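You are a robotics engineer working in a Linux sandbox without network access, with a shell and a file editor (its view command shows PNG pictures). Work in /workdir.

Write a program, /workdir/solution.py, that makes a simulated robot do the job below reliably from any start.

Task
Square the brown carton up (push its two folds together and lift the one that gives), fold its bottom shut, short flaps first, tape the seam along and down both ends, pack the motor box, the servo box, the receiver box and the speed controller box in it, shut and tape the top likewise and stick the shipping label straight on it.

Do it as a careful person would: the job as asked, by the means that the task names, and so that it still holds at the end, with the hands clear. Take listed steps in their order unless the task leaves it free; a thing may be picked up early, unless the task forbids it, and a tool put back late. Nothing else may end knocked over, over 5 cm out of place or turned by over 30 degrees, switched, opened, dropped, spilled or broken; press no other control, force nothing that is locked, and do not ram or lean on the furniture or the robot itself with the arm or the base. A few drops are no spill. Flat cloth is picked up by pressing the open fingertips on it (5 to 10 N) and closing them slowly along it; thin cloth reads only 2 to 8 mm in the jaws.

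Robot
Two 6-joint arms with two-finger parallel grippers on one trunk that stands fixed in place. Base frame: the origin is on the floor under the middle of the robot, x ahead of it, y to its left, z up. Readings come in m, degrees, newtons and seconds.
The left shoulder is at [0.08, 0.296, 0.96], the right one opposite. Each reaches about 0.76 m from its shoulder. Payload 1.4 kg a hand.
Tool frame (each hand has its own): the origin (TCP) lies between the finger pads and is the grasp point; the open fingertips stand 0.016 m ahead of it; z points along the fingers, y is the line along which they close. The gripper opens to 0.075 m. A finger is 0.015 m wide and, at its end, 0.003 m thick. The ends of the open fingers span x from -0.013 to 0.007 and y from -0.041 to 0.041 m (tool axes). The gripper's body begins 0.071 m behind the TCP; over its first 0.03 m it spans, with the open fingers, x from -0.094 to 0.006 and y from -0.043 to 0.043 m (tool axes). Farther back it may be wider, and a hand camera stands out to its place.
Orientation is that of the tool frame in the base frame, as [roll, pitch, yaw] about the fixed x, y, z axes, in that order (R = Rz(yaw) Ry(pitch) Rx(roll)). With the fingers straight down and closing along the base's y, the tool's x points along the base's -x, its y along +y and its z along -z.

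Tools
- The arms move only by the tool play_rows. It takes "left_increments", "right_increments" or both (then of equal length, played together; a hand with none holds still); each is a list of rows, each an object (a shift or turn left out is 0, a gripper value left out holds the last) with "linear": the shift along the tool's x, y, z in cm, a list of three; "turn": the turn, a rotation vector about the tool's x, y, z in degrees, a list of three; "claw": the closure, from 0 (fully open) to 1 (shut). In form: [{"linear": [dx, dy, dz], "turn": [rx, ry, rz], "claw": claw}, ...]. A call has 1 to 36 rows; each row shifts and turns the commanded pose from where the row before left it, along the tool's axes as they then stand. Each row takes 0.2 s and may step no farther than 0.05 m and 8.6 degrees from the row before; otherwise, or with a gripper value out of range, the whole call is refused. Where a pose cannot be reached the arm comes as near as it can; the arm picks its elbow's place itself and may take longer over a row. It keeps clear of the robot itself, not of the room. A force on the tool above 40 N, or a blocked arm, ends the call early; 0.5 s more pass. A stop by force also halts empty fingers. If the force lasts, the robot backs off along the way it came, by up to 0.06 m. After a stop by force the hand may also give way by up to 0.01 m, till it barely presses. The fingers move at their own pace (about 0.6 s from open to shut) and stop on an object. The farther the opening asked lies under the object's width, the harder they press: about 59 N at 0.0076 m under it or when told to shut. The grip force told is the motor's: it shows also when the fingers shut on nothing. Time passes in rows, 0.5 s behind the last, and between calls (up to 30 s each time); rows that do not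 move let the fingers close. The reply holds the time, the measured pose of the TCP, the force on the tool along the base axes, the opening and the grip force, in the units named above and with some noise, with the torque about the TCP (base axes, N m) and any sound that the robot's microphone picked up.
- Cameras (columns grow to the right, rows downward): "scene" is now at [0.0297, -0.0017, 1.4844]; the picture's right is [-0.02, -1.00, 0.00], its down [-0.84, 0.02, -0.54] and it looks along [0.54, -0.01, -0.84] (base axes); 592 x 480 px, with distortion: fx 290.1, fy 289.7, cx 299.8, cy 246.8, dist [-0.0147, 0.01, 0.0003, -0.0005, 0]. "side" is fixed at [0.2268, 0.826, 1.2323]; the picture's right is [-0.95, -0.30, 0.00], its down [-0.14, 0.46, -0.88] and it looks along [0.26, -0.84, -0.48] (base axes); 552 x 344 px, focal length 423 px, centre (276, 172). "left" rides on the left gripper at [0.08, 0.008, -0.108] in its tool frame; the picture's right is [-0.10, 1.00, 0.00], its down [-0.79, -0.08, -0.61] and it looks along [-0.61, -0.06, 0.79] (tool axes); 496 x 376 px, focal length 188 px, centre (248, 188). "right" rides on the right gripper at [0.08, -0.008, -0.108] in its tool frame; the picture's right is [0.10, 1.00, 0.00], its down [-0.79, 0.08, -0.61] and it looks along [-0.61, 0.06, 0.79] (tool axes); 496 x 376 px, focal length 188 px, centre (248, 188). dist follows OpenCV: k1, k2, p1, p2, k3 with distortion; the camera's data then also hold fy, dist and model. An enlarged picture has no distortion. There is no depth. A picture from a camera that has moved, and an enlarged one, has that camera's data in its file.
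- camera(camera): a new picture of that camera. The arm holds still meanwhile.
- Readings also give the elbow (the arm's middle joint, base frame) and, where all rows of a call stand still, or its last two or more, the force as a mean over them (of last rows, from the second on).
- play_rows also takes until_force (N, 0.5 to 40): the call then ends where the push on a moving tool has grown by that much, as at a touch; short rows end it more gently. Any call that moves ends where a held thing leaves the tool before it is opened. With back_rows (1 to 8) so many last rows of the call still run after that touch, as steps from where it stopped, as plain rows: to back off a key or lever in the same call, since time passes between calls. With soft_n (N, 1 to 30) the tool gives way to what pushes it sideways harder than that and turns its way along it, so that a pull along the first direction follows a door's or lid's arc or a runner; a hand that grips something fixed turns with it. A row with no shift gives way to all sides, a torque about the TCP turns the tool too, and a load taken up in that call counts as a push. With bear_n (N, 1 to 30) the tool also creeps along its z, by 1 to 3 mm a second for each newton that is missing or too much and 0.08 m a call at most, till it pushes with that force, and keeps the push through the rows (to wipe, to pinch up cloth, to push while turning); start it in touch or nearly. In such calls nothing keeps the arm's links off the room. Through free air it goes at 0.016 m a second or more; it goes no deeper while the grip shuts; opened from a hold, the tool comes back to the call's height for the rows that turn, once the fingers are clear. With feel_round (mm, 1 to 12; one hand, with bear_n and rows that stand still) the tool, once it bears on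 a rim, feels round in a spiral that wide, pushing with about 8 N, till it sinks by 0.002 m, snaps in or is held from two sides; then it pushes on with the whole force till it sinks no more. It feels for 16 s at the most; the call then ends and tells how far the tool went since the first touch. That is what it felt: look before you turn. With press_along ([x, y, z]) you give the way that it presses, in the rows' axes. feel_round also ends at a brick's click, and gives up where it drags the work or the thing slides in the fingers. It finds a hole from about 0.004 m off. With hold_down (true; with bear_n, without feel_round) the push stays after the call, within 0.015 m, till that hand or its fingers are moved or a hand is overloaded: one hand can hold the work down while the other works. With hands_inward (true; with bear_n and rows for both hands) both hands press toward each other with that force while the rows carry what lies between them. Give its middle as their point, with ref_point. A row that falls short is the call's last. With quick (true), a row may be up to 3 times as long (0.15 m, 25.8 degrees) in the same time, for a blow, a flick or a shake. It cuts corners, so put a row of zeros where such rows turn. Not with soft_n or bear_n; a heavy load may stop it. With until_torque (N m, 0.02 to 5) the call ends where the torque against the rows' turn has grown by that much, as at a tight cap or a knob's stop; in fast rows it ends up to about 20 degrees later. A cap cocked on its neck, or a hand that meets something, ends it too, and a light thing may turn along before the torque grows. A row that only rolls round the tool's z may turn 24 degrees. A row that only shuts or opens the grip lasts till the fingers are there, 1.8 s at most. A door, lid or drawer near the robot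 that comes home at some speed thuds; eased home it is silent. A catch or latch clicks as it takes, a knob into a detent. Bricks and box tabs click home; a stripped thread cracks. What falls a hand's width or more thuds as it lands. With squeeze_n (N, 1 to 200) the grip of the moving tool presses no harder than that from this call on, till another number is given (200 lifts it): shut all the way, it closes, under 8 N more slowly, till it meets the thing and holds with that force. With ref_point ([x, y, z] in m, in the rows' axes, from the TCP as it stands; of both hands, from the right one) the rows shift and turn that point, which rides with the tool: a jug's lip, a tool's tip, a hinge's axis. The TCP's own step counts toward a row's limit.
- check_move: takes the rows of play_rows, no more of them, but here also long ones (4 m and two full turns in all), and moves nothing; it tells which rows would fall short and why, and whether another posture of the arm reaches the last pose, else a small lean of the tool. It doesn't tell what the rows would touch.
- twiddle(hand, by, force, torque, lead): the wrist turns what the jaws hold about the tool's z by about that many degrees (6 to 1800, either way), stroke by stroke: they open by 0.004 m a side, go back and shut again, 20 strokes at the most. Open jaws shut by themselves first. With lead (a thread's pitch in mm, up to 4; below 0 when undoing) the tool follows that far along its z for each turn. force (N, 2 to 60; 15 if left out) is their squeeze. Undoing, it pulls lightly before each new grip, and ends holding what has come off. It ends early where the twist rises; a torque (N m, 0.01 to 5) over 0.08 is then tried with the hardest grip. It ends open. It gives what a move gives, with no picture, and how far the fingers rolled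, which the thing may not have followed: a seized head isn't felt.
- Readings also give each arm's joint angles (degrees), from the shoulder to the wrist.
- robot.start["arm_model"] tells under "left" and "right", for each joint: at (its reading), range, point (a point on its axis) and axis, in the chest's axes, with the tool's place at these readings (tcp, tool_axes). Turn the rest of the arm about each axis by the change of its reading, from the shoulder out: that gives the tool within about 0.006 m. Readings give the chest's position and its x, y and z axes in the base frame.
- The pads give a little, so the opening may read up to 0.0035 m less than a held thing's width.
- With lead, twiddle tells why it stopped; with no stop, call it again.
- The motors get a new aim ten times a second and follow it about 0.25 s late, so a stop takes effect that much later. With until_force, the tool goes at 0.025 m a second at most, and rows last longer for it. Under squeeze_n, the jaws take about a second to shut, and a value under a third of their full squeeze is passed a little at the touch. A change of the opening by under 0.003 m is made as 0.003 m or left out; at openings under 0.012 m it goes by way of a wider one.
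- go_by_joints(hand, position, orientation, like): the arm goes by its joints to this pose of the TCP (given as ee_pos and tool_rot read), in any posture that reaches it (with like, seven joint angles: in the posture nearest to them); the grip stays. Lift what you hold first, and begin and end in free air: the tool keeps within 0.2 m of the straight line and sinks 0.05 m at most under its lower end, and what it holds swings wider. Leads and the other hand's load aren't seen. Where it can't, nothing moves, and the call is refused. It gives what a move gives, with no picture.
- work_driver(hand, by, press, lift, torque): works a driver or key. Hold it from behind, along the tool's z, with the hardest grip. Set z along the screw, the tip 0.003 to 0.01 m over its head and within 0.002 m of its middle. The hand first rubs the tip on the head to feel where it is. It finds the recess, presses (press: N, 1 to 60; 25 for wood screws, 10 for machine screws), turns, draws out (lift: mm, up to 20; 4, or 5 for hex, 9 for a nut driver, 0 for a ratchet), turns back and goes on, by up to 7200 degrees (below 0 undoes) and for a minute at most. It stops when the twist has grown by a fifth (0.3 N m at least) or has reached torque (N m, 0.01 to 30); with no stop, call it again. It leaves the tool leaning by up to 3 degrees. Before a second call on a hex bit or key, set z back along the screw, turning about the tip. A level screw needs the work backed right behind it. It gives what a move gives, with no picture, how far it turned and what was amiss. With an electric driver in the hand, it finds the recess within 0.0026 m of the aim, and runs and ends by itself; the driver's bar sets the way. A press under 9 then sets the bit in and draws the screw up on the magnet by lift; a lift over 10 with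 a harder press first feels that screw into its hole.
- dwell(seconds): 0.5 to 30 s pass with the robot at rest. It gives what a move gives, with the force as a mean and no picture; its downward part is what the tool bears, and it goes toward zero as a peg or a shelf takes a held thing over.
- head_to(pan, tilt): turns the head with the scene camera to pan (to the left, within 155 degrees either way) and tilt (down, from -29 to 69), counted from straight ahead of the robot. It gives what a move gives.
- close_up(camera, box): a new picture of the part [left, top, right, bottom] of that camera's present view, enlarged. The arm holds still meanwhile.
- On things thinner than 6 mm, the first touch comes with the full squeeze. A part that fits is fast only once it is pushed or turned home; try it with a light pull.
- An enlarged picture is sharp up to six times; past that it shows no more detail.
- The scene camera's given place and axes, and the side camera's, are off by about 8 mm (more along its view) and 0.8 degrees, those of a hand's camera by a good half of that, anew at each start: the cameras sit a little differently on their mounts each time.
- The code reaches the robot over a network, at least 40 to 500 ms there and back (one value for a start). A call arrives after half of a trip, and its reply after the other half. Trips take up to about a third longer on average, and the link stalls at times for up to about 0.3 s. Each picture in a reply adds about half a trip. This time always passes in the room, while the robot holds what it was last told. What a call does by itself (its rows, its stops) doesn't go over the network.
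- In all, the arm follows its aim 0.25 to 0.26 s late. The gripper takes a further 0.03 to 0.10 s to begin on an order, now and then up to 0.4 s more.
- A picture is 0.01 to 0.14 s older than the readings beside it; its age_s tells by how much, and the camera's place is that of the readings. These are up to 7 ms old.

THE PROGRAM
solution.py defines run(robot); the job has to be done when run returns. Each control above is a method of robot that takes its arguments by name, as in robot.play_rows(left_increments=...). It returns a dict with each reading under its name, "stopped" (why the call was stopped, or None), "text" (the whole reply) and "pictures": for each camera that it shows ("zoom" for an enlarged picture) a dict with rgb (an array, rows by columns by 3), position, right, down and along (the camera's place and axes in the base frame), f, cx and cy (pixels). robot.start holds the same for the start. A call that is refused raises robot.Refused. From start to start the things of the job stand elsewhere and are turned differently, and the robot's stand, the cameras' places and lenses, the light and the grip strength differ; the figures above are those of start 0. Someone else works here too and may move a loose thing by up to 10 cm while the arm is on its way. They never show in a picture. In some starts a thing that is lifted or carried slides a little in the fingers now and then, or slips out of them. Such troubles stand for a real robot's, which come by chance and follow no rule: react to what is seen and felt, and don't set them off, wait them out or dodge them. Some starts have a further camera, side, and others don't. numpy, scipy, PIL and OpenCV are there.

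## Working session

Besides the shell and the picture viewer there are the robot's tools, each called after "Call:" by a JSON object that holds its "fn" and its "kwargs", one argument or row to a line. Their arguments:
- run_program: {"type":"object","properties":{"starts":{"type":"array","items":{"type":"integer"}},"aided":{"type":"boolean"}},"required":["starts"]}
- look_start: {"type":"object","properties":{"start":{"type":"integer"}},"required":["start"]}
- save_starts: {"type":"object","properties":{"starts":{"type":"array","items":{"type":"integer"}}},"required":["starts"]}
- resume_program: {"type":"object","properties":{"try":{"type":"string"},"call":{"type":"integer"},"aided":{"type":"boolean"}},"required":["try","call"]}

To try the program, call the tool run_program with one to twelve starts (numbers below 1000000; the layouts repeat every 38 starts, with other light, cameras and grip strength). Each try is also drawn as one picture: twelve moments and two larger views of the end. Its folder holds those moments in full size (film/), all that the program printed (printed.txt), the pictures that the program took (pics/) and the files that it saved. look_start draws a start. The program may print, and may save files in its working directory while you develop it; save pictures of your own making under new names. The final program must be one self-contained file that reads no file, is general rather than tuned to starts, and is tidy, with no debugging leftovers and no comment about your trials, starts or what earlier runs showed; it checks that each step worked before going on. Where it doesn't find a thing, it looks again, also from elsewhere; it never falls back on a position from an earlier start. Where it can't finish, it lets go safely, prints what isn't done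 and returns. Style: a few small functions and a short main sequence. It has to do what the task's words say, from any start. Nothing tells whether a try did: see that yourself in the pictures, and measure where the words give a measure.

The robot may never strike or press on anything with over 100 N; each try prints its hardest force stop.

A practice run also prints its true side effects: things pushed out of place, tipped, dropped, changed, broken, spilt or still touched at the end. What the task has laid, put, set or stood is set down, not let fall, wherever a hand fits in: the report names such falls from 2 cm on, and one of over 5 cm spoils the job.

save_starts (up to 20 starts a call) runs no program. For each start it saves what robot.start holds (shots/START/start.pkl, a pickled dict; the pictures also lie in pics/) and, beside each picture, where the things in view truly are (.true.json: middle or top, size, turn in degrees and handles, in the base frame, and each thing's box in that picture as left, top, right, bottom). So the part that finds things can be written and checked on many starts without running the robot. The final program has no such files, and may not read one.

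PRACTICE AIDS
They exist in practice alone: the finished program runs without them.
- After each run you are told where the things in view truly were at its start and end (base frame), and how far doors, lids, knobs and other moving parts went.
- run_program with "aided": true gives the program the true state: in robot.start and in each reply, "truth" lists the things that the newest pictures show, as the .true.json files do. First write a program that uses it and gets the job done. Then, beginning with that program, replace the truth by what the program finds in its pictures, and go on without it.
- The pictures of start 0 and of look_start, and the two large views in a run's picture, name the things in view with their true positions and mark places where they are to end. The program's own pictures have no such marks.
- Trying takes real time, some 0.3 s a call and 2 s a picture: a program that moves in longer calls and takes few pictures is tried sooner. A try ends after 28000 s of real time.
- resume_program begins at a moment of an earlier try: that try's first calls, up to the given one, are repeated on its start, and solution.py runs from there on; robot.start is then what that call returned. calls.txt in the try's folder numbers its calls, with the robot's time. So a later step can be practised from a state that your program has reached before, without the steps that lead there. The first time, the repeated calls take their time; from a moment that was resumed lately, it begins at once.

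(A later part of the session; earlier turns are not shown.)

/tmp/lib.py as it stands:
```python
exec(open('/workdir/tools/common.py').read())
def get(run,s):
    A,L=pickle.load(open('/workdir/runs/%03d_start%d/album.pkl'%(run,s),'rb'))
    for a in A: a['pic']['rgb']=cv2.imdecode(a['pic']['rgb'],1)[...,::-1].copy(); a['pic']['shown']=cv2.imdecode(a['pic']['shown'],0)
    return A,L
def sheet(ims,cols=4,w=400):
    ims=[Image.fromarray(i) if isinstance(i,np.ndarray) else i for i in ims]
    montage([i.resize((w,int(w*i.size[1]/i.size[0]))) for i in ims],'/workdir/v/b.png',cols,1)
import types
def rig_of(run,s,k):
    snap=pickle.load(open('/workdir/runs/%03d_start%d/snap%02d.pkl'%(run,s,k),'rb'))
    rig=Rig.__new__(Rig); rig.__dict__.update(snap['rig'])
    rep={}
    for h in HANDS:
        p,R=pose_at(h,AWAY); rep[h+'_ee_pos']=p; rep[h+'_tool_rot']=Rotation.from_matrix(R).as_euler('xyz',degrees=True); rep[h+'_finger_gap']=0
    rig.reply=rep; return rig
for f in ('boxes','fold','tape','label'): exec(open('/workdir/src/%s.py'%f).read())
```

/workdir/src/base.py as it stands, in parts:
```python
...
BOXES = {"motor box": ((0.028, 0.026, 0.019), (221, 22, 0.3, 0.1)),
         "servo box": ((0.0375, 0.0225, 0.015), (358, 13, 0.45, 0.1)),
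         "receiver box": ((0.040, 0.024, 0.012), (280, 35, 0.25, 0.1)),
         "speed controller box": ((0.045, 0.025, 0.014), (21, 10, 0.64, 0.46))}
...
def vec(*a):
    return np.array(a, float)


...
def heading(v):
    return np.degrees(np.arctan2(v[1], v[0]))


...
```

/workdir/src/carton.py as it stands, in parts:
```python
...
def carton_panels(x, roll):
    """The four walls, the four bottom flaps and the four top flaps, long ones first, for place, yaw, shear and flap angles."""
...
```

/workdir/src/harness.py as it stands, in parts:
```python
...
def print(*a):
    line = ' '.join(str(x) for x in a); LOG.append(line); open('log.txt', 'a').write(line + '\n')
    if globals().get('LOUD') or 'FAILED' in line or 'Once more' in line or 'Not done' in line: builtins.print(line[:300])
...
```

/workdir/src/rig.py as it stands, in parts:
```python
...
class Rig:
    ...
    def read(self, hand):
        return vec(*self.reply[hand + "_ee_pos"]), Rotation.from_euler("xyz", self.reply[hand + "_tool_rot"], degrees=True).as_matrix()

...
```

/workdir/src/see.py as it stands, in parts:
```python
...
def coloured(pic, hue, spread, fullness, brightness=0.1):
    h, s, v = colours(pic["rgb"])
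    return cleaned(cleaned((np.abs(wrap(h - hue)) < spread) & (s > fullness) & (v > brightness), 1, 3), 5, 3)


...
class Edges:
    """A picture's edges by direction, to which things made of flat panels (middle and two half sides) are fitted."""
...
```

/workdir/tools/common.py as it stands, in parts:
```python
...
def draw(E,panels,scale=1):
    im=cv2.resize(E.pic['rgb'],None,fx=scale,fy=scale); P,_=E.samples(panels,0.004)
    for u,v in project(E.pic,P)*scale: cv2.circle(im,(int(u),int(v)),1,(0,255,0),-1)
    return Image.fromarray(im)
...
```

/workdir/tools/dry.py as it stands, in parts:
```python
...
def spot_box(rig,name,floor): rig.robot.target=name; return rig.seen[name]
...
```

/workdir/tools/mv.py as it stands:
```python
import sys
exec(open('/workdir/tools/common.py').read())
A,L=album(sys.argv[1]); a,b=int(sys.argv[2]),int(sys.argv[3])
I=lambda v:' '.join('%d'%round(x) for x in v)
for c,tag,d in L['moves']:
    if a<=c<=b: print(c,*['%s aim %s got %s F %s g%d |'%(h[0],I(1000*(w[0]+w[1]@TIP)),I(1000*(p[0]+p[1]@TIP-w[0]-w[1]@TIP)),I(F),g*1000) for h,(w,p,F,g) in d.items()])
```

Call:
{"fn": "run_program", "kwargs": {
  "starts": [0,2,7,6,11,12,13,14],
  "aided": true
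}}

```text
start 0: the program ran to its end; ended at 1857 s after 715 calls; force stops 0; side effects: none; picture: runs/110_start0/film.png
truly, at the start (base frame, m): brown carton middle [0.41, 0.22, 0.722], turned -4.0 degrees; motor box middle [0.406, 0.032, 0.739], turned -177.0 degrees; brown carton inside top [0.407, 0.175, 0.798], turned -4.0 degrees; servo box middle [0.434, -0.137, 0.735], turned -73.0 degrees; receiver box middle [0.612, -0.155, 0.732], turned -17.0 degrees; speed controller box middle [0.387, -0.302, 0.734], turned 140.0 degrees; shipping label middle [0.557, 0.403, 0.795], turned -95.0 degrees; brown carton left wall middle [0.38, 0.222, 0.728], turned to 2.0 degrees (shut 90.0, open 0.0); brown carton left top flap middle [0.387, 0.307, 0.728], turned to 0.0 degrees (shut 90.0, open 0.0); brown carton left bottom flap middle [0.374, 0.137, 0.728], turned to 0.0 degrees (shut 90.0, open 0.0); hexacopter third motor middle [0.462, -0.669, 1.048], turned to -0.0 degrees (shut 0.0, open 360.0); brown carton front top flap middle [0.417, 0.308, 0.722], turned to 0.0 degrees (shut 90.0, open 0.0); brown carton front bottom flap middle [0.404, 0.131, 0.722], turned to 0.0 degrees (shut 90.0, open 0.0); brown carton back wall middle [0.56, 0.208, 0.731], turned to 178.0 degrees (shut 90.0, open 0.0); brown carton back top flap middle [0.567, 0.297, 0.731], turned to 0.0 degrees (shut 90.0, open 0.0); brown carton back bottom flap middle [0.553, 0.12, 0.731], turned to 0.0 degrees (shut 90.0, open 0.0)
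truly, at the end (base frame, m): brown carton middle [0.48, 0.017, 0.772], turned -146.0 degrees; motor box middle [0.443, 0.044, 0.745], turned -146.0 degrees; brown carton inside top [0.437, 0.081, 0.728], turned -146.0 degrees; servo box middle [0.507, 0.086, 0.742], turned 33.0 degrees; receiver box middle [0.381, 0.08, 0.739], turned -147.0 degrees; speed controller box middle [0.465, 0.134, 0.741], turned -147.0 degrees; shipping label middle [0.421, 0.093, 0.825], turned -56.0 degrees; hexacopter third motor middle [0.462, -0.669, 1.048], turned to -0.0 degrees (shut 0.0, open 360.0)
truly, parts that move: brown carton left wall turns from 90 (shut) to 0 (open) degrees: 2 at the start, 2 to 135 on the way, 91.2 at the end; brown carton left top flap turns from 90 (shut) to 0 (open) degrees: 0 at the start, -111.3 to 141.8 on the way, 90 at the end; brown carton left bottom flap turns from 90 (shut) to 0 (open) degrees: 0 at the start, 0 to 145.6 on the way, 89.7 at the end; hexacopter third motor turns from 0 (shut) to 360 (open) degrees: -0 at the start, -0 to -0 on the way, -0 at the end; brown carton front top flap turns from 90 (shut) to 0 (open) degrees: 0 at the start, -23.1 to 90.3 on the way, 90.2 at the end; brown carton front bottom flap turns from 90 (shut) to 0 (open) degrees: 0 at the start, 0 to 90.3 on the way, 90 at the end; brown carton back wall turns from 90 (shut) to 0 (open) degrees: 178 at the start, 45 to 178 on the way, 88.8 at the end; brown carton back top flap turns from 90 (shut) to 0 (open) degrees: 0 at the start, -21.1 to 90.4 on the way, 90.3 at the end
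Once more, since the fold has not given.
Once more, since the fold has not given.

start 2: the program ran to its end; ended at 1752 s after 680 calls; force stops 0; side effects: none; picture: runs/110_start2/film.png
truly, at the start (base frame, m): motor box middle [0.435, -0.269, 0.739], turned -161.0 degrees; brown carton inside top [0.406, 0.05, 0.798], turned -83.0 degrees; servo box middle [0.303, -0.261, 0.735], turned -160.0 degrees; receiver box middle [0.531, -0.375, 0.732], turned 16.0 degrees; speed controller box middle [0.544, -0.277, 0.734], turned -4.0 degrees; shipping label middle [0.514, 0.271, 0.795], turned -90.0 degrees; brown carton left bottom flap middle [0.362, 0.074, 0.728], turned to 0.0 degrees (shut 90.0, open 0.0); brown carton front bottom flap middle [0.362, 0.044, 0.722], turned to 0.0 degrees (shut 90.0, open 0.0); brown carton left wall middle [0.446, 0.085, 0.728], turned to 2.0 degrees (shut 90.0, open 0.0); brown carton left top flap middle [0.53, 0.095, 0.728], turned to 0.0 degrees (shut 90.0, open 0.0); brown carton back bottom flap middle [0.38, -0.105, 0.731], turned to 0.0 degrees (shut 90.0, open 0.0); brown carton front top flap middle [0.538, 0.066, 0.722], turned to 0.0 degrees (shut 90.0, open 0.0); brown carton back wall middle [0.468, -0.094, 0.731], turned to 178.0 degrees (shut 90.0, open 0.0); label feeder middle [0.54, 0.271, 0.757], turned -90.0 degrees; brown carton right bottom flap middle [0.388, -0.134, 0.724], turned to -0.0 degrees (shut 90.0, open 0.0); brown carton right wall middle [0.472, -0.124, 0.724], turned to 2.0 degrees (shut 90.0, open 0.0)
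truly, at the end (base frame, m): brown carton middle [0.48, -0.029, 0.772], turned -147.0 degrees; motor box middle [0.444, 0.002, 0.745], turned -148.0 degrees; brown carton inside top [0.439, 0.036, 0.728], turned -147.0 degrees; servo box middle [0.505, 0.037, 0.742], turned -148.0 degrees; receiver box middle [0.381, 0.036, 0.739], turned 33.0 degrees; speed controller box middle [0.466, 0.088, 0.741], turned 33.0 degrees; shipping label middle [0.418, 0.049, 0.825], turned -58.0 degrees
truly, parts that move: brown carton left bottom flap turns from 90 (shut) to 0 (open) degrees: 0 at the start, 0 to 143.7 on the way, 89.7 at the end; brown carton front bottom flap turns from 90 (shut) to 0 (open) degrees: 0 at the start, 0 to 90.3 on the way, 90 at the end; brown carton left wall turns from 90 (shut) to 0 (open) degrees: 2 at the start, 2 to 135 on the way, 90.1 at the end; brown carton left top flap turns from 90 (shut) to 0 (open) degrees: 0 at the start, -109.3 to 138.4 on the way, 90 at the end; brown carton back bottom flap turns from 90 (shut) to 0 (open) degrees: 0 at the start, 0 to 90.3 on the way, 90 at the end; brown carton front top flap turns from 90 (shut) to 0 (open) degrees: 0 at the start, -23.9 to 90.3 on the way, 90.2 at the end; brown carton back wall turns from 90 (shut) to 0 (open) degrees: 178 at the start, 45 to 178 on the way, 89.9 at the end; brown carton right bottom flap turns from 90 (shut) to 0 (open) degrees: -0 at the start, -0 to 145.4 on the way, 89.7 at the end
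Once more, since a hand was stopped.

start 7: the program ran to its end; ended at 1824 s after 627 calls; force stops 0; side effects: none; picture: runs/110_start7/film.png
truly, at the start (base frame, m): brown carton middle [0.526, -0.014, 0.722], turned -93.0 degrees; motor box middle [0.565, -0.395, 0.739], turned 45.0 degrees; brown carton inside top [0.482, -0.011, 0.798], turned -93.0 degrees; servo box middle [0.381, -0.485, 0.735], turned 108.0 degrees; receiver box middle [0.318, -0.225, 0.732], turned 52.0 degrees; speed controller box middle [0.431, -0.322, 0.734], turned 73.0 degrees; shipping label middle [0.52, 0.274, 0.795], turned -93.0 degrees; brown carton back bottom flap middle [0.43, -0.159, 0.731], turned to 0.0 degrees (shut 90.0, open 0.0); brown carton right wall middle [0.518, -0.194, 0.724], turned to 2.0 degrees (shut 90.0, open 0.0); brown carton back wall middle [0.519, -0.163, 0.731], turned to 178.0 degrees (shut 90.0, open 0.0); red tape gun middle [0.527, 0.456, 0.749], turned 16.0 degrees; brown carton right top flap middle [0.602, -0.198, 0.724], turned to -0.0 degrees (shut 90.0, open 0.0); label feeder middle [0.546, 0.273, 0.757], turned -93.0 degrees; brown carton back top flap middle [0.608, -0.168, 0.731], turned to 0.0 degrees (shut 90.0, open 0.0); brown carton front bottom flap middle [0.438, -0.009, 0.722], turned to 0.0 degrees (shut 90.0, open 0.0); brown carton left bottom flap middle [0.443, 0.021, 0.728], turned to 0.0 degrees (shut 90.0, open 0.0)
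truly, at the end (base frame, m): brown carton middle [0.485, -0.023, 0.772], turned -145.0 degrees; motor box middle [0.449, 0.004, 0.745], turned 34.0 degrees; brown carton inside top [0.442, 0.04, 0.728], turned -145.0 degrees; servo box middle [0.509, 0.047, 0.742], turned -145.0 degrees; receiver box middle [0.384, 0.037, 0.739], turned 35.0 degrees; speed controller box middle [0.463, 0.091, 0.741], turned 36.0 degrees; shipping label middle [0.417, 0.051, 0.826], turned -55.0 degrees
truly, parts that move: brown carton back bottom flap turns from 90 (shut) to 0 (open) degrees: 0 at the start, 0 to 90.3 on the way, 90 at the end; brown carton right wall turns from 90 (shut) to 0 (open) degrees: 2 at the start, 2 to 135.1 on the way, 90.8 at the end; brown carton back wall turns from 90 (shut) to 0 (open) degrees: 178 at the start, 45 to 178 on the way, 89.2 at the end; brown carton right top flap turns from 90 (shut) to 0 (open) degrees: -0 at the start, -105.7 to 140.7 on the way, 90 at the end; brown carton back top flap turns from 90 (shut) to 0 (open) degrees: 0 at the start, -22.5 to 90.3 on the way, 90.3 at the end; brown carton front bottom flap turns from 90 (shut) to 0 (open) degrees: 0 at the start, 0 to 90.3 on the way, 90 at the end; brown carton left bottom flap turns from 90 (shut) to 0 (open) degrees: 0 at the start, 0 to 145.7 on the way, 89.7 at the end; brown carton left wall turns from 90 (shut) to 0 (open) degrees: 2 at the start, 2 to 135 on the way, 90.8 at the end

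start 6: the program ran to its end; ended at 1669 s after 687 calls; force stops 0; side effects: none; picture: runs/110_start6/film.png
truly, at the start (base frame, m): motor box middle [0.357, -0.333, 0.739], turned 47.0 degrees; brown carton inside top [0.32, 0.143, 0.798], turned -93.0 degrees; servo box middle [0.362, -0.428, 0.735], turned 142.0 degrees; receiver box middle [0.492, -0.326, 0.732], turned -115.0 degrees; speed controller box middle [0.286, -0.18, 0.734], turned 27.0 degrees; shipping label middle [0.519, 0.319, 0.795], turned -106.0 degrees; brown carton right wall middle [0.356, -0.039, 0.724], turned to 2.0 degrees (shut 90.0, open 0.0); brown carton back wall middle [0.358, -0.009, 0.731], turned to 178.0 degrees (shut 90.0, open 0.0); brown carton right top flap middle [0.441, -0.043, 0.724], turned to -0.0 degrees (shut 90.0, open 0.0); brown carton right bottom flap middle [0.272, -0.035, 0.724], turned to -0.0 degrees (shut 90.0, open 0.0); brown carton back top flap middle [0.446, -0.013, 0.731], turned to 0.0 degrees (shut 90.0, open 0.0); brown carton left bottom flap middle [0.281, 0.175, 0.728], turned to 0.0 degrees (shut 90.0, open 0.0); brown carton left wall middle [0.366, 0.171, 0.728], turned to 2.0 degrees (shut 90.0, open 0.0); brown carton front bottom flap middle [0.275, 0.145, 0.722], turned to 0.0 degrees (shut 90.0, open 0.0); brown carton back bottom flap middle [0.269, -0.005, 0.731], turned to 0.0 degrees (shut 90.0, open 0.0); brown carton left top flap middle [0.45, 0.167, 0.728], turned to 0.0 degrees (shut 90.0, open 0.0)
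truly, at the end (base frame, m): brown carton middle [0.474, 0.002, 0.772], turned -146.0 degrees; motor box middle [0.433, 0.031, 0.745], turned 33.0 degrees; brown carton inside top [0.431, 0.065, 0.728], turned -146.0 degrees; servo box middle [0.495, 0.07, 0.742], turned -146.0 degrees; receiver box middle [0.369, 0.061, 0.739], turned -146.0 degrees; speed controller box middle [0.452, 0.117, 0.741], turned 32.0 degrees; shipping label middle [0.415, 0.079, 0.826], turned -57.0 degrees; hexacopter third motor middle [0.412, -0.769, 1.048], turned to -0.0 degrees (shut 0.0, open 360.0); red tape gun middle [0.418, 0.525, 0.749], turned 12.0 degrees
truly, parts that move: brown carton right wall turns from 90 (shut) to 0 (open) degrees: 2 at the start, 2 to 135 on the way, 90.8 at the end; brown carton back wall turns from 90 (shut) to 0 (open) degrees: 178 at the start, 45 to 178 on the way, 89.2 at the end; brown carton right top flap turns from 90 (shut) to 0 (open) degrees: -0 at the start, -108.2 to 141.7 on the way, 90 at the end; brown carton right bottom flap turns from 90 (shut) to 0 (open) degrees: -0 at the start, -0 to 144.4 on the way, 89.7 at the end; brown carton back top flap turns from 90 (shut) to 0 (open) degrees: 0 at the start, -21.4 to 90.3 on the way, 90.3 at the end; brown carton left bottom flap turns from 90 (shut) to 0 (open) degrees: 0 at the start, 0 to 144.3 on the way, 89.7 at the end; brown carton left wall turns from 90 (shut) to 0 (open) degrees: 2 at the start, 2 to 135 on the way, 90.8 at the end; brown carton front bottom flap turns from 90 (shut) to 0 (open) degrees: 0 at the start, 0 to 90.3 on the way, 90 at the end

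start 11: the program ran to its end; ended at 427 s after 273 calls; force stops 0; side effects: none; picture: runs/110_start11/film.png
truly, at the start (base frame, m): brown carton middle [0.484, 0.187, 0.722], turned -83.0 degrees; motor box middle [0.382, -0.251, 0.739], turned -87.0 degrees; brown carton inside top [0.44, 0.181, 0.798], turned -83.0 degrees; servo box middle [0.362, -0.13, 0.735], turned 178.0 degrees; receiver box middle [0.524, -0.249, 0.732], turned -92.0 degrees; speed controller box middle [0.616, -0.122, 0.734], turned 84.0 degrees; shipping label middle [0.546, 0.378, 0.795], turned -92.0 degrees; brown carton left bottom flap middle [0.396, 0.207, 0.728], turned to 0.0 degrees (shut 90.0, open 0.0); brown carton front bottom flap middle [0.396, 0.176, 0.722], turned to 0.0 degrees (shut 90.0, open 0.0); brown carton left wall middle [0.48, 0.216, 0.728], turned to 2.0 degrees (shut 90.0, open 0.0); brown carton back bottom flap middle [0.413, 0.027, 0.731], turned to 0.0 degrees (shut 90.0, open 0.0); brown carton right bottom flap middle [0.42, -0.002, 0.724], turned to -0.0 degrees (shut 90.0, open 0.0); brown carton back wall middle [0.501, 0.038, 0.731], turned to 178.0 degrees (shut 90.0, open 0.0); brown carton left top flap middle [0.565, 0.226, 0.728], turned to 0.0 degrees (shut 90.0, open 0.0); brown carton front top flap middle [0.572, 0.197, 0.722], turned to 0.0 degrees (shut 90.0, open 0.0); brown carton right wall middle [0.504, 0.008, 0.724], turned to 2.0 degrees (shut 90.0, open 0.0)
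truly, at the end (base frame, m): brown carton middle [0.484, 0.187, 0.722], turned -83.0 degrees; motor box middle [0.368, -0.338, 0.739], turned 172.0 degrees; brown carton inside top [0.44, 0.181, 0.798], turned -83.0 degrees; servo box middle [0.288, -0.368, 0.735], turned 103.0 degrees; receiver box middle [0.389, -0.412, 0.732], turned -170.0 degrees; speed controller box middle [0.616, -0.122, 0.734], turned 84.0 degrees; shipping label middle [0.546, 0.378, 0.795], turned -92.0 degrees; hexacopter third motor middle [0.462, -0.719, 1.048], turned to -0.0 degrees (shut 0.0, open 360.0)
truly, parts that move: brown carton left bottom flap turns from 90 (shut) to 0 (open) degrees: 0 at the start, 0 to 0 on the way, 0 at the end; brown carton front bottom flap turns from 90 (shut) to 0 (open) degrees: 0 at the start, 0 to 0 on the way, 0 at the end; brown carton left wall turns from 90 (shut) to 0 (open) degrees: 2 at the start, 2 to 2 on the way, 2 at the end; brown carton back bottom flap turns from 90 (shut) to 0 (open) degrees: 0 at the start, 0 to 0 on the way, 0 at the end; brown carton right bottom flap turns from 90 (shut) to 0 (open) degrees: -0 at the start, -0 to -0 on the way, -0 at the end; brown carton back wall turns from 90 (shut) to 0 (open) degrees: 178 at the start, 178 to 178 on the way, 178 at the end; brown carton left top flap turns from 90 (shut) to 0 (open) degrees: 0 at the start, 0 to 0 on the way, 0 at the end; brown carton front top flap turns from 90 (shut) to 0 (open) degrees: 0 at the start, 0 to 0 on the way, 0 at the end
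Once more, since the speed controller box has been moved.
Once more, since the speed controller box has been moved.
Once more, since the speed controller box has been moved.
Once more, since the speed controller box has been moved.
Once more, since the speed controller box has been moved.
Once more, since the speed controller box has been moved.
FAILED in clear_table call 273 File "solution.py", line 1987, in run | File "solution.py", line 1126, in clear_table | File "solution.py", line 950, in persist | raise Trouble(what) | <run_path>.Trouble: there is no room for the carton

start 12: the program ran to its end; ended at 641 s after 283 calls; force stops 0; side effects: none; picture: runs/110_start12/film.png
truly, at the start (base frame, m): brown carton middle [0.475, 0.285, 0.722], turned -90.0 degrees; motor box middle [0.344, -0.174, 0.739], turned -65.0 degrees; brown carton inside top [0.43, 0.285, 0.798], turned -90.0 degrees; servo box middle [0.511, -0.241, 0.735], turned 115.0 degrees; receiver box middle [0.432, -0.211, 0.732], turned -96.0 degrees; speed controller box middle [0.505, -0.089, 0.734], turned 131.0 degrees; shipping label middle [0.61, 0.48, 0.795], turned -90.0 degrees; brown carton left bottom flap middle [0.39, 0.315, 0.728], turned to 0.0 degrees (shut 90.0, open 0.0); brown carton front bottom flap middle [0.386, 0.285, 0.722], turned to 0.0 degrees (shut 90.0, open 0.0); hexacopter third motor middle [0.512, -0.619, 1.048], turned to -0.0 degrees (shut 0.0, open 360.0); brown carton back bottom flap middle [0.386, 0.135, 0.731], turned to 0.0 degrees (shut 90.0, open 0.0); brown carton left wall middle [0.475, 0.315, 0.728], turned to 2.0 degrees (shut 90.0, open 0.0); brown carton right bottom flap middle [0.39, 0.105, 0.724], turned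 to -0.0 degrees (shut 90.0, open 0.0); brown carton back wall middle [0.475, 0.135, 0.731], turned to 178.0 degrees (shut 90.0, open 0.0); brown carton right wall middle [0.475, 0.105, 0.724], turned to 2.0 degrees (shut 90.0, open 0.0); brown carton left top flap middle [0.56, 0.315, 0.728], turned to 0.0 degrees (shut 90.0, open 0.0)
truly, at the end (base frame, m): brown carton middle [0.424, 0.217, 0.722], turned -92.0 degrees; motor box middle [0.351, -0.341, 0.739], turned 21.0 degrees; brown carton inside top [0.379, 0.218, 0.798], turned -92.0 degrees; servo box middle [0.441, -0.327, 0.735], turned 175.0 degrees; receiver box middle [0.557, -0.345, 0.732], turned 145.0 degrees; speed controller box middle [0.578, -0.238, 0.734], turned -113.0 degrees; shipping label middle [0.61, 0.48, 0.795], turned -90.0 degrees
truly, parts that move: brown carton left bottom flap turns from 90 (shut) to 0 (open) degrees: 0 at the start, 0 to 0 on the way, 0 at the end; brown carton front bottom flap turns from 90 (shut) to 0 (open) degrees: 0 at the start, 0 to 0.1 on the way, 0.1 at the end; hexacopter third motor turns from 0 (shut) to 360 (open) degrees: -0 at the start, -0 to -0 on the way, -0 at the end; brown carton back bottom flap turns from 90 (shut) to 0 (open) degrees: 0 at the start, 0 to 0.5 on the way, 0.5 at the end; brown carton left wall turns from 90 (shut) to 0 (open) degrees: 2 at the start, 2 to 101.4 on the way, 36.9 at the end; brown carton right bottom flap turns from 90 (shut) to 0 (open) degrees: -0 at the start, -0.1 to -0 on the way, -0.1 at the end; brown carton back wall turns from 90 (shut) to 0 (open) degrees: 178 at the start, 78.6 to 178 on the way, 143.1 at the end; brown carton right wall turns from 90 (shut) to 0 (open) degrees: 2 at the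 start, 2 to 47.6 on the way, 36.9 at the end
Once more, since the right hand cannot reach [0.43 0.17 0.82].
FAILED in square_up call 283 File "solution.py", line 1987, in run | File "solution.py", line 1258, in square_up | File "solution.py", line 950, in persist | raise Trouble(what) | <run_path>.Trouble: the carton does not square up

start 13: the program ran to its end; ended at 626 s after 211 calls; force stops 1, the hardest at 51 N; side effects: none; picture: runs/110_start13/film.png
truly, at the start (base frame, m): brown carton middle [0.443, 0.134, 0.722], turned -88.0 degrees; motor box middle [0.613, -0.344, 0.739], turned 100.0 degrees; brown carton inside top [0.398, 0.132, 0.798], turned -88.0 degrees; servo box middle [0.315, -0.319, 0.735], turned -142.0 degrees; receiver box middle [0.466, -0.326, 0.732], turned -60.0 degrees; speed controller box middle [0.459, -0.215, 0.734], turned 32.0 degrees; shipping label middle [0.563, 0.313, 0.795], turned -94.0 degrees; brown carton right bottom flap middle [0.365, -0.049, 0.724], turned to -0.0 degrees (shut 90.0, open 0.0); brown carton back bottom flap middle [0.36, -0.019, 0.731], turned to 0.0 degrees (shut 90.0, open 0.0); brown carton right wall middle [0.45, -0.046, 0.724], turned to 2.0 degrees (shut 90.0, open 0.0); brown carton back wall middle [0.449, -0.016, 0.731], turned to 178.0 degrees (shut 90.0, open 0.0); brown carton right top flap middle [0.535, -0.043, 0.724], turned to -0.0 degrees (shut 90.0, open 0.0); brown carton back top flap middle [0.537, -0.012, 0.731], turned to 0.0 degrees (shut 90.0, open 0.0); brown carton front bottom flap middle [0.354, 0.131, 0.722], turned to 0.0 degrees (shut 90.0, open 0.0); brown carton left bottom flap middle [0.357, 0.161, 0.728], turned to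 0.0 degrees (shut 90.0, open 0.0); red tape gun middle [0.514, 0.502, 0.749], turned 13.0 degrees
truly, at the end (base frame, m): brown carton middle [0.383, -0.066, 0.846], turned -59.0 degrees; motor box middle [0.613, -0.344, 0.739], turned 100.0 degrees; brown carton inside top [0.449, -0.026, 0.891], turned -59.0 degrees; servo box middle [0.315, -0.319, 0.735], turned -142.0 degrees; receiver box middle [0.466, -0.326, 0.732], turned -60.0 degrees; speed controller box middle [0.377, -0.372, 0.734], turned 17.0 degrees; shipping label middle [0.563, 0.313, 0.795], turned -94.0 degrees; hexacopter third motor middle [0.462, -0.769, 1.048], turned to -0.0 degrees (shut 0.0, open 360.0)
truly, parts that move: brown carton right bottom flap turns from 90 (shut) to 0 (open) degrees: -0 at the start, -0 to 43 on the way, 18.9 at the end; brown carton back bottom flap turns from 90 (shut) to 0 (open) degrees: 0 at the start, -30.9 to 0 on the way, -13.2 at the end; brown carton right wall turns from 90 (shut) to 0 (open) degrees: 2 at the start, 2 to 135 on the way, 90.3 at the end; brown carton back wall turns from 90 (shut) to 0 (open) degrees: 178 at the start, 45 to 178 on the way, 89.7 at the end; brown carton right top flap turns from 90 (shut) to 0 (open) degrees: -0 at the start, -0 to -0 on the way, -0 at the end; brown carton back top flap turns from 90 (shut) to 0 (open) degrees: 0 at the start, -14.9 to 1.4 on the way, 1.4 at the end; brown carton front bottom flap turns from 90 (shut) to 0 (open) degrees: 0 at the start, -31.9 to 1.5 on the way, -14.2 at the end; brown carton left bottom flap turns from 90 (shut) to 0 (open) degrees: 0 at the start, 0 to 44 on the way, 20.6 at the end
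Once more, since a hand was stopped.
Once more, since the right hand cannot reach [ 0.51 -0.13  0.98].
Once more, since the right hand cannot reach [ 0.51 -0.13  0.98].
FAILED in fold_short_flaps call 211 File "solution.py", line 1987, in run | File "solution.py", line 1375, in fold_short_flaps | File "solution.py", line 950, in persist | raise Trouble(what) | <run_path>.Trouble: the short flaps do not stay down

start 14: the program ran to its end; ended at 2052 s after 778 calls; force stops 0; side effects: none; picture: runs/110_start14/film.png
truly, at the start (base frame, m): brown carton middle [0.48, 0.169, 0.722], turned -85.0 degrees; motor box middle [0.452, -0.309, 0.739], turned 126.0 degrees; brown carton inside top [0.436, 0.165, 0.798], turned -85.0 degrees; servo box middle [0.349, -0.3, 0.735], turned -77.0 degrees; receiver box middle [0.509, -0.15, 0.732], turned 32.0 degrees; speed controller box middle [0.398, -0.151, 0.734], turned -84.0 degrees; shipping label middle [0.544, 0.407, 0.795], turned -91.0 degrees; hexacopter third motor middle [0.462, -0.669, 1.048], turned to -0.0 degrees (shut 0.0, open 360.0); red tape gun middle [0.48, 0.601, 0.749], turned 23.0 degrees; label feeder middle [0.57, 0.406, 0.757], turned -91.0 degrees; near folding arm middle [0.516, -0.692, 1.194], turned to -0.0 degrees (shut 0.0, open 74.0); brown carton left bottom flap middle [0.393, 0.192, 0.728], turned to 0.0 degrees (shut 90.0, open 0.0); brown carton front bottom flap middle [0.392, 0.162, 0.722], turned to 0.0 degrees (shut 90.0, open 0.0); brown carton left wall middle [0.478, 0.199, 0.728], turned to 2.0 degrees (shut 90.0, open 0.0)
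truly, at the end (base frame, m): brown carton middle [0.483, 0.022, 0.772], turned -145.0 degrees; motor box middle [0.448, 0.05, 0.745], turned -145.0 degrees; brown carton inside top [0.439, 0.084, 0.728], turned -145.0 degrees; servo box middle [0.509, 0.091, 0.742], turned 32.0 degrees; receiver box middle [0.386, 0.083, 0.739], turned 33.0 degrees; speed controller box middle [0.47, 0.142, 0.741], turned 33.0 degrees; shipping label middle [0.421, 0.094, 0.825], turned -55.0 degrees; hexacopter third motor middle [0.462, -0.669, 1.048], turned to -0.0 degrees (shut 0.0, open 360.0)
truly, parts that move: hexacopter third motor turns from 0 (shut) to 360 (open) degrees: -0 at the start, -0 to -0 on the way, -0 at the end; near folding arm turns from 0 (shut) to 74 (open) degrees: -0 at the start, -0 to -0 on the way, -0 at the end; brown carton left bottom flap turns from 90 (shut) to 0 (open) degrees: 0 at the start, 0 to 146 on the way, 89.7 at the end; brown carton front bottom flap turns from 90 (shut) to 0 (open) degrees: 0 at the start, 0 to 90.3 on the way, 90 at the end; brown carton left wall turns from 90 (shut) to 0 (open) degrees: 2 at the start, 2 to 135 on the way, 91.2 at the end; brown carton back wall turns from 90 (shut) to 0 (open) degrees: 178 at the start, 45 to 178 on the way, 88.8 at the end; brown carton front top flap turns from 90 (shut) to 0 (open) degrees: 0 at the start, -25.4 to 90.3 on the way, 90.2 at the end; brown carton left top flap turns from 90 (shut) to 0 (open) degrees: 0 at the start, -108.2 to 139.7 on the way, 90 at the end
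```

```bash
cd /workdir; echo "--- 12"; sed -n '/== 2 clear/,$p' runs/110_start12/log.txt | cut -c1-130; echo "--- 13"; sed -n '/== 2 clear/,$p' runs/110_start13/log.txt | cut -c1-170;  python3 tools/mv.py 110_start13 188 200; cat > /tmp/a.py <<'E'
exec(open('/tmp/lib.py').read())
A,L=get(110,11); ims=[]
B=[a for a in A if a['camera']!='scene' and a['tag']=='clear_table']
a=B[-1]; pic=a['pic']; print(a['call'],a['camera'],pic['rgb'].shape,pic['position']); ims.append(B[-2]['pic']['rgb']); ims.append(pic['rgb'])
r=spot_box(pic,'speed controller box'); print(r and (r[0],heading(r[1][:,0]),r[2]))
m=coloured(pic,*BOXES['speed controller box'][1]); ims.append(np.dstack([m*255,pic['shown']*100,m*0]).astype(np.uint8))
A,L=get(110,13); ims+=[a['pic']['rgb'] for a in A if 'fit' in a and a['call']>186][:3]
sheet(ims,3,400)
E
python3 /tmp/a.py
```

```text
--- 12
== 2 clear_table done: call 222, clock 355, cpu 27
== 3 lay_straight done: call 230, clock 386, cpu 3
   #231 carton r0 427 89 90 2 |  s0.12 err 0 -4 0 0 ?
   #232 carton r0 427 89 90 2 |  s0.12 err 0 -4 0 0 ?
Once more, since the right hand cannot reach [0.43 0.17 0.82].
   #249 carton r0 423 148 89 50 |  s0.14 err 0 -9 0 0 ?
   #255 carton r0 423 149 89 48 |  s0.14 err 0 -7 0 0 ?
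   #262 carton r0 422 149 89 46 |  s0.14 err -1 -8 0 0 ?
   #269 carton r0 423 152 89 42 |  s0.13 err 0 -4 0 0 ?
   #276 carton r0 422 152 89 40 |  s0.13 err -1 -4 0 0 ?
   #283 carton r0 422 153 89 38 |  s0.15 err -1 -5 0 1 ?
FAILED in square_up call 283 File "solution.py", line 1987, in run | File "solution.py", line 1258, in square_up | File "solution.
--- 13
== 2 clear_table done: call 150, clock 322, cpu 6
== 3 lay_straight done: call 158, clock 360, cpu 3
   #159 carton r0 405 50 90 4 |  s0.17 err -3 0 0 0 ?
   #160 carton r0 405 50 90 4 |  s0.17 err -3 0 0 0 ?
   #179 carton r0 399 128 84 86 |  s0.12 err 4 17 0 0 ?
== 4 square_up done: call 179, clock 440, cpu 6
   #180 carton r0 399 128 84 86 |  s0.12 err 4 17 0 0 ?
   #189 carton r90 402 28 99 78 |  s0.09 err -1 1 1 1 ?
   #190 carton r90 403 30 99 80 |  s0.09 err -1 0 1 1 ?
   #191 carton r90 404 30 99 80 |  s0.09 err 0 -1 1 1 ?
== 5 stand_up done: call 191, clock 481, cpu 35
   #192 carton r90 403 27 98 80 | 15 0 s0.10 err -1 -1 1 0 ?
   #198 fold_short_flaps stopped in row 2 (left hand): the force on the tool passed its limit at 51 N (the readings are from after the stop); the commanded
Once more, since a hand was stopped.
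   #206 carton r90 439 59 86 88 | 24 84 s-0.00 err -21 133 1 -35 ?
   #207 carton r90 448 -25 121 92 | 15 24 s0.07 err 0 -1 1 0 ?
Once more, since the right hand cannot reach [ 0.51 -0.13  0.98].
   #208 carton r90 448 -26 121 90 | 15 21 s0.07 err 0 0 1 0 ?
   #209 carton r90 448 -26 121 90 | 15 21 s0.07 err 0 0 1 0 ?
Once more, since the right hand cannot reach [ 0.51 -0.13  0.98].
   #210 carton r90 448 -25 121 92 | 15 24 s0.07 err 0 -1 1 0 ?
   #211 carton r90 448 -26 121 90 | 15 21 s0.07 err 0 0 1 0 ?
FAILED in fold_short_flaps call 211 File "solution.py", line 1987, in run | File "solution.py", line 1375, in fold_short_flaps | File "solution.py", line 950, in persist 
188 r aim 82 -546 1004 got 4 1 -1 F 0 -2 1 g0 |
193 r aim 422 -106 959 got 1 1 0 F -5 -1 -1 g74 |
194 l aim 384 161 960 got -2 0 3 F 0 0 0 g74 |
196 l aim 387 137 952 got -1 0 2 F 0 1 1 g74 | r aim 418 -83 952 got 2 0 0 F -6 -2 -2 g74 |
197 l aim 396 74 900 got -17 4 8 F 0 15 24 g74 | r aim 409 -19 900 got 35 -4 16 F 0 -13 22 g74 |
198 l aim 392 107 849 got -15 -30 62 F -6 8 11 g74 | r aim 414 -53 849 got 42 29 69 F -6 -6 8 g74 |
199 l aim 376 95 958 got 2 0 -8 F 0 -1 -2 g74 |
200 r aim 454 -40 965 got -9 1 -9 F -1 0 -2 g74 |
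267 right (376, 496, 3) [ 0.6017 -0.2582  0.8233]
None
```

View /workdir/v/b.png

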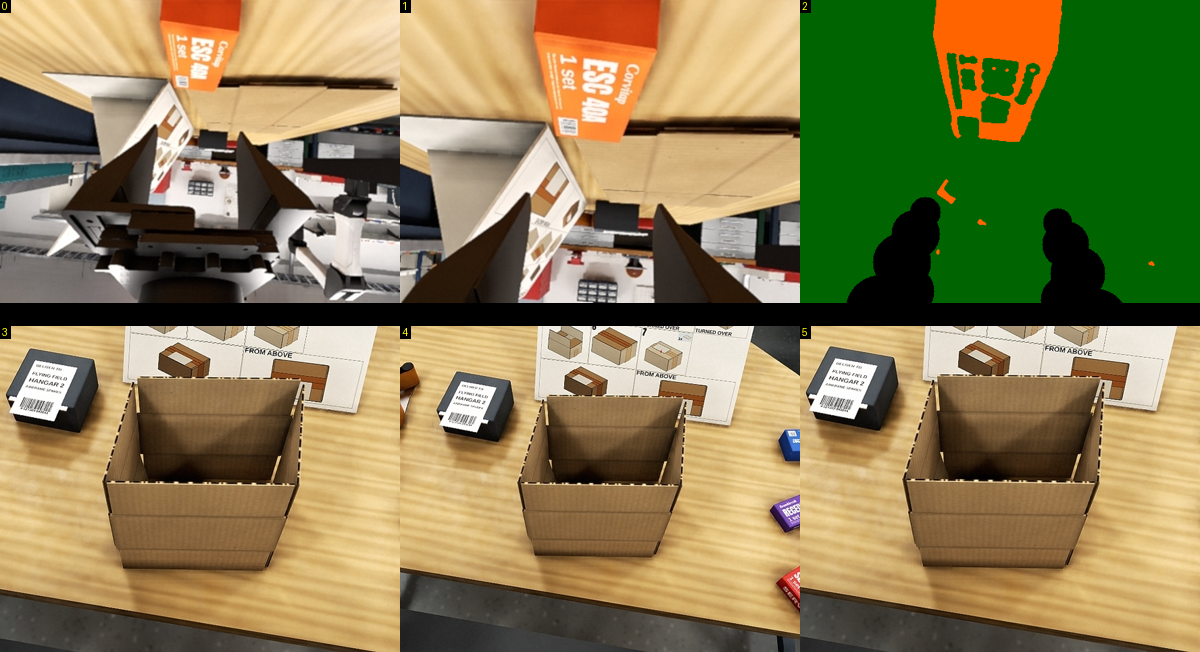

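```bash
cd /workdir; for f in runs/{100,109,110}_start*/log.txt; do echo -n "$(dirname $f | cut -c6-): "; awk '/carton r/{l=$7"("$(NF-3)","$(NF-2)","$(NF)")"; if($0~/flaps/)l=$7} /== [456] /{printf "%s %s | ",$3,l}' $f; echo; done | sed 's/square_up//; s/stand_up//; s/fold_short_flaps//' | grep "|" | cut -c1-100; sed -n '/== 3 lay/,/== 4/p' runs/110_start0/log.txt | cut -c1-140; grep -B4 -A2 "Once more" runs/110_start2/log.txt | cut -c1-220; cat > /tmp/a.py <<'E'
exec(open('/tmp/lib.py').read())
A,L=get(110,13); a=[a for a in A if a['call']==179][0]; print(a['true'][:2][1],a['true'][0]['centre'],a['true'][0]['yaw'],a['expect'][:4],a['fit'][:4],{k[13:]:v.get('now') for k,v in a['truth'].items() if 'wall' in k})
E=Edges(a['pic'],vec(*a['fit'][:2],0.77)); sheet([draw(E,carton_panels(a['fit'],0),2)],1,640)
E
python3 /tmp/a.py
```

```text
100_start0:  88 |  90(-1,1,?) |  90(-1,1,?) | 
100_start1:  92(2,0,?) | 
100_start10:  88(91,88,s0.11) |  88(2,1,?) |  88(1,1,?) | 
100_start3:  84(-1,0,?) |  92(0,1,?) |  90(2,1,?) | 
100_start32:  92(5,0,?) |  92(3,1,?) |  90(7,1,?) | 
100_start4:  86(-6,0,?) |  92(-4,1,?) |  90(-4,1,?) | 
109_start0:  88 |  90(-1,1,?) |  90(0,1,?) | 
109_start1:  92(2,0,?) |  92(1,1,?) |  90(2,1,?) | 
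109_start3:  94(-2,0,?) |  90(-1,1,?) |  90(1,1,?) | 
109_start5:  86(-3,0,?) |  82(-4,1,?) |  88(-5,1,?) | 
110_start0:  92 |  88(-1,1,?) |  88(1,1,?) | 
110_start13:  86(17,0,?) |  80(-1,1,?) | 
110_start14:  86(1,0,?) |  92(1,1,?) |  90(2,1,?) | 
110_start2:  92(3,0,?) |  92(0,1,?) |  90(1,1,?) | 
110_start6:  92(92,92,s0.13) |  92(-2,1,?) |  90(-2,1,?) | 
110_start7:  92(0,0,?) |  94(-2,1,?) |  90(0,1,?) | 
== 3 lay_straight done: call 188, clock 367, cpu 6
   #189 carton r0 396 74 91 2 |  s0.16 err -2 -3 0 0 ?
   #190 carton r0 397 75 91 2 |  s0.16 err -1 -2 0 0 ?
   #201 square_up stopped in row 15 (right hand): the force on the tool changed by as much as was asked; the commanded pose now lies on the 
Once more, since the fold has not given.
   #207 carton r0 396 82 91 2 |  s0.15 err -2 -2 0 0 ?
   #208 carton r0 396 82 91 2 |  s0.16 err -2 -2 0 0 ?
   #219 square_up stopped in row 15 (right hand): the force on the tool changed by as much as was asked; the commanded pose now lies on the 
Once more, since the fold has not given.
   #225 carton r0 396 86 91 2 |  s0.16 err -2 -2 0 -1 ?
   #226 carton r0 396 86 91 2 |  s0.15 err -2 -2 0 -1 ?
   #245 carton r0 388 189 92 92 |  s0.11 err -1 -1 0 -1 0 flaps ? 0 ? 0 ? ? ? ?
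   #246 carton r0 388 189 92 92 |  s0.11 err -1 -1 0 -1 0 flaps ? 0 ? 0 ? ? ? ?
== 4 square_up done: call 246, clock 535, cpu 28
   #451 carton r270 368 5 93 90 | -57 -60 s0.15 err -1 2 0 0 ?
   #452 note receiver box [ 0.5272 -0.3697  0.732 ] [-4.  5.  0.] 1
   #453 note receiver box [ 0.5273 -0.3697  0.732 ] [-4.  5.  0.] 1
   #461 pack stopped in row 4 (right hand): the held thing left the tool; the commanded pose is now the measured one
Once more, since a hand was stopped.
   #472 carton r270 368 4 92 90 | -57 -60 s0.16 err -1 1 0 -1 ?
   #473 note receiver box [ 0.5384 -0.3659  0.732 ] [-4.  5.  0.] 0
nan [0.396, 0.116, 0.722] -96.0 [ 0.4054  0.12   89.6748 85.    ] [ 0.3994  0.1282 83.9897 86.    ] {}
```

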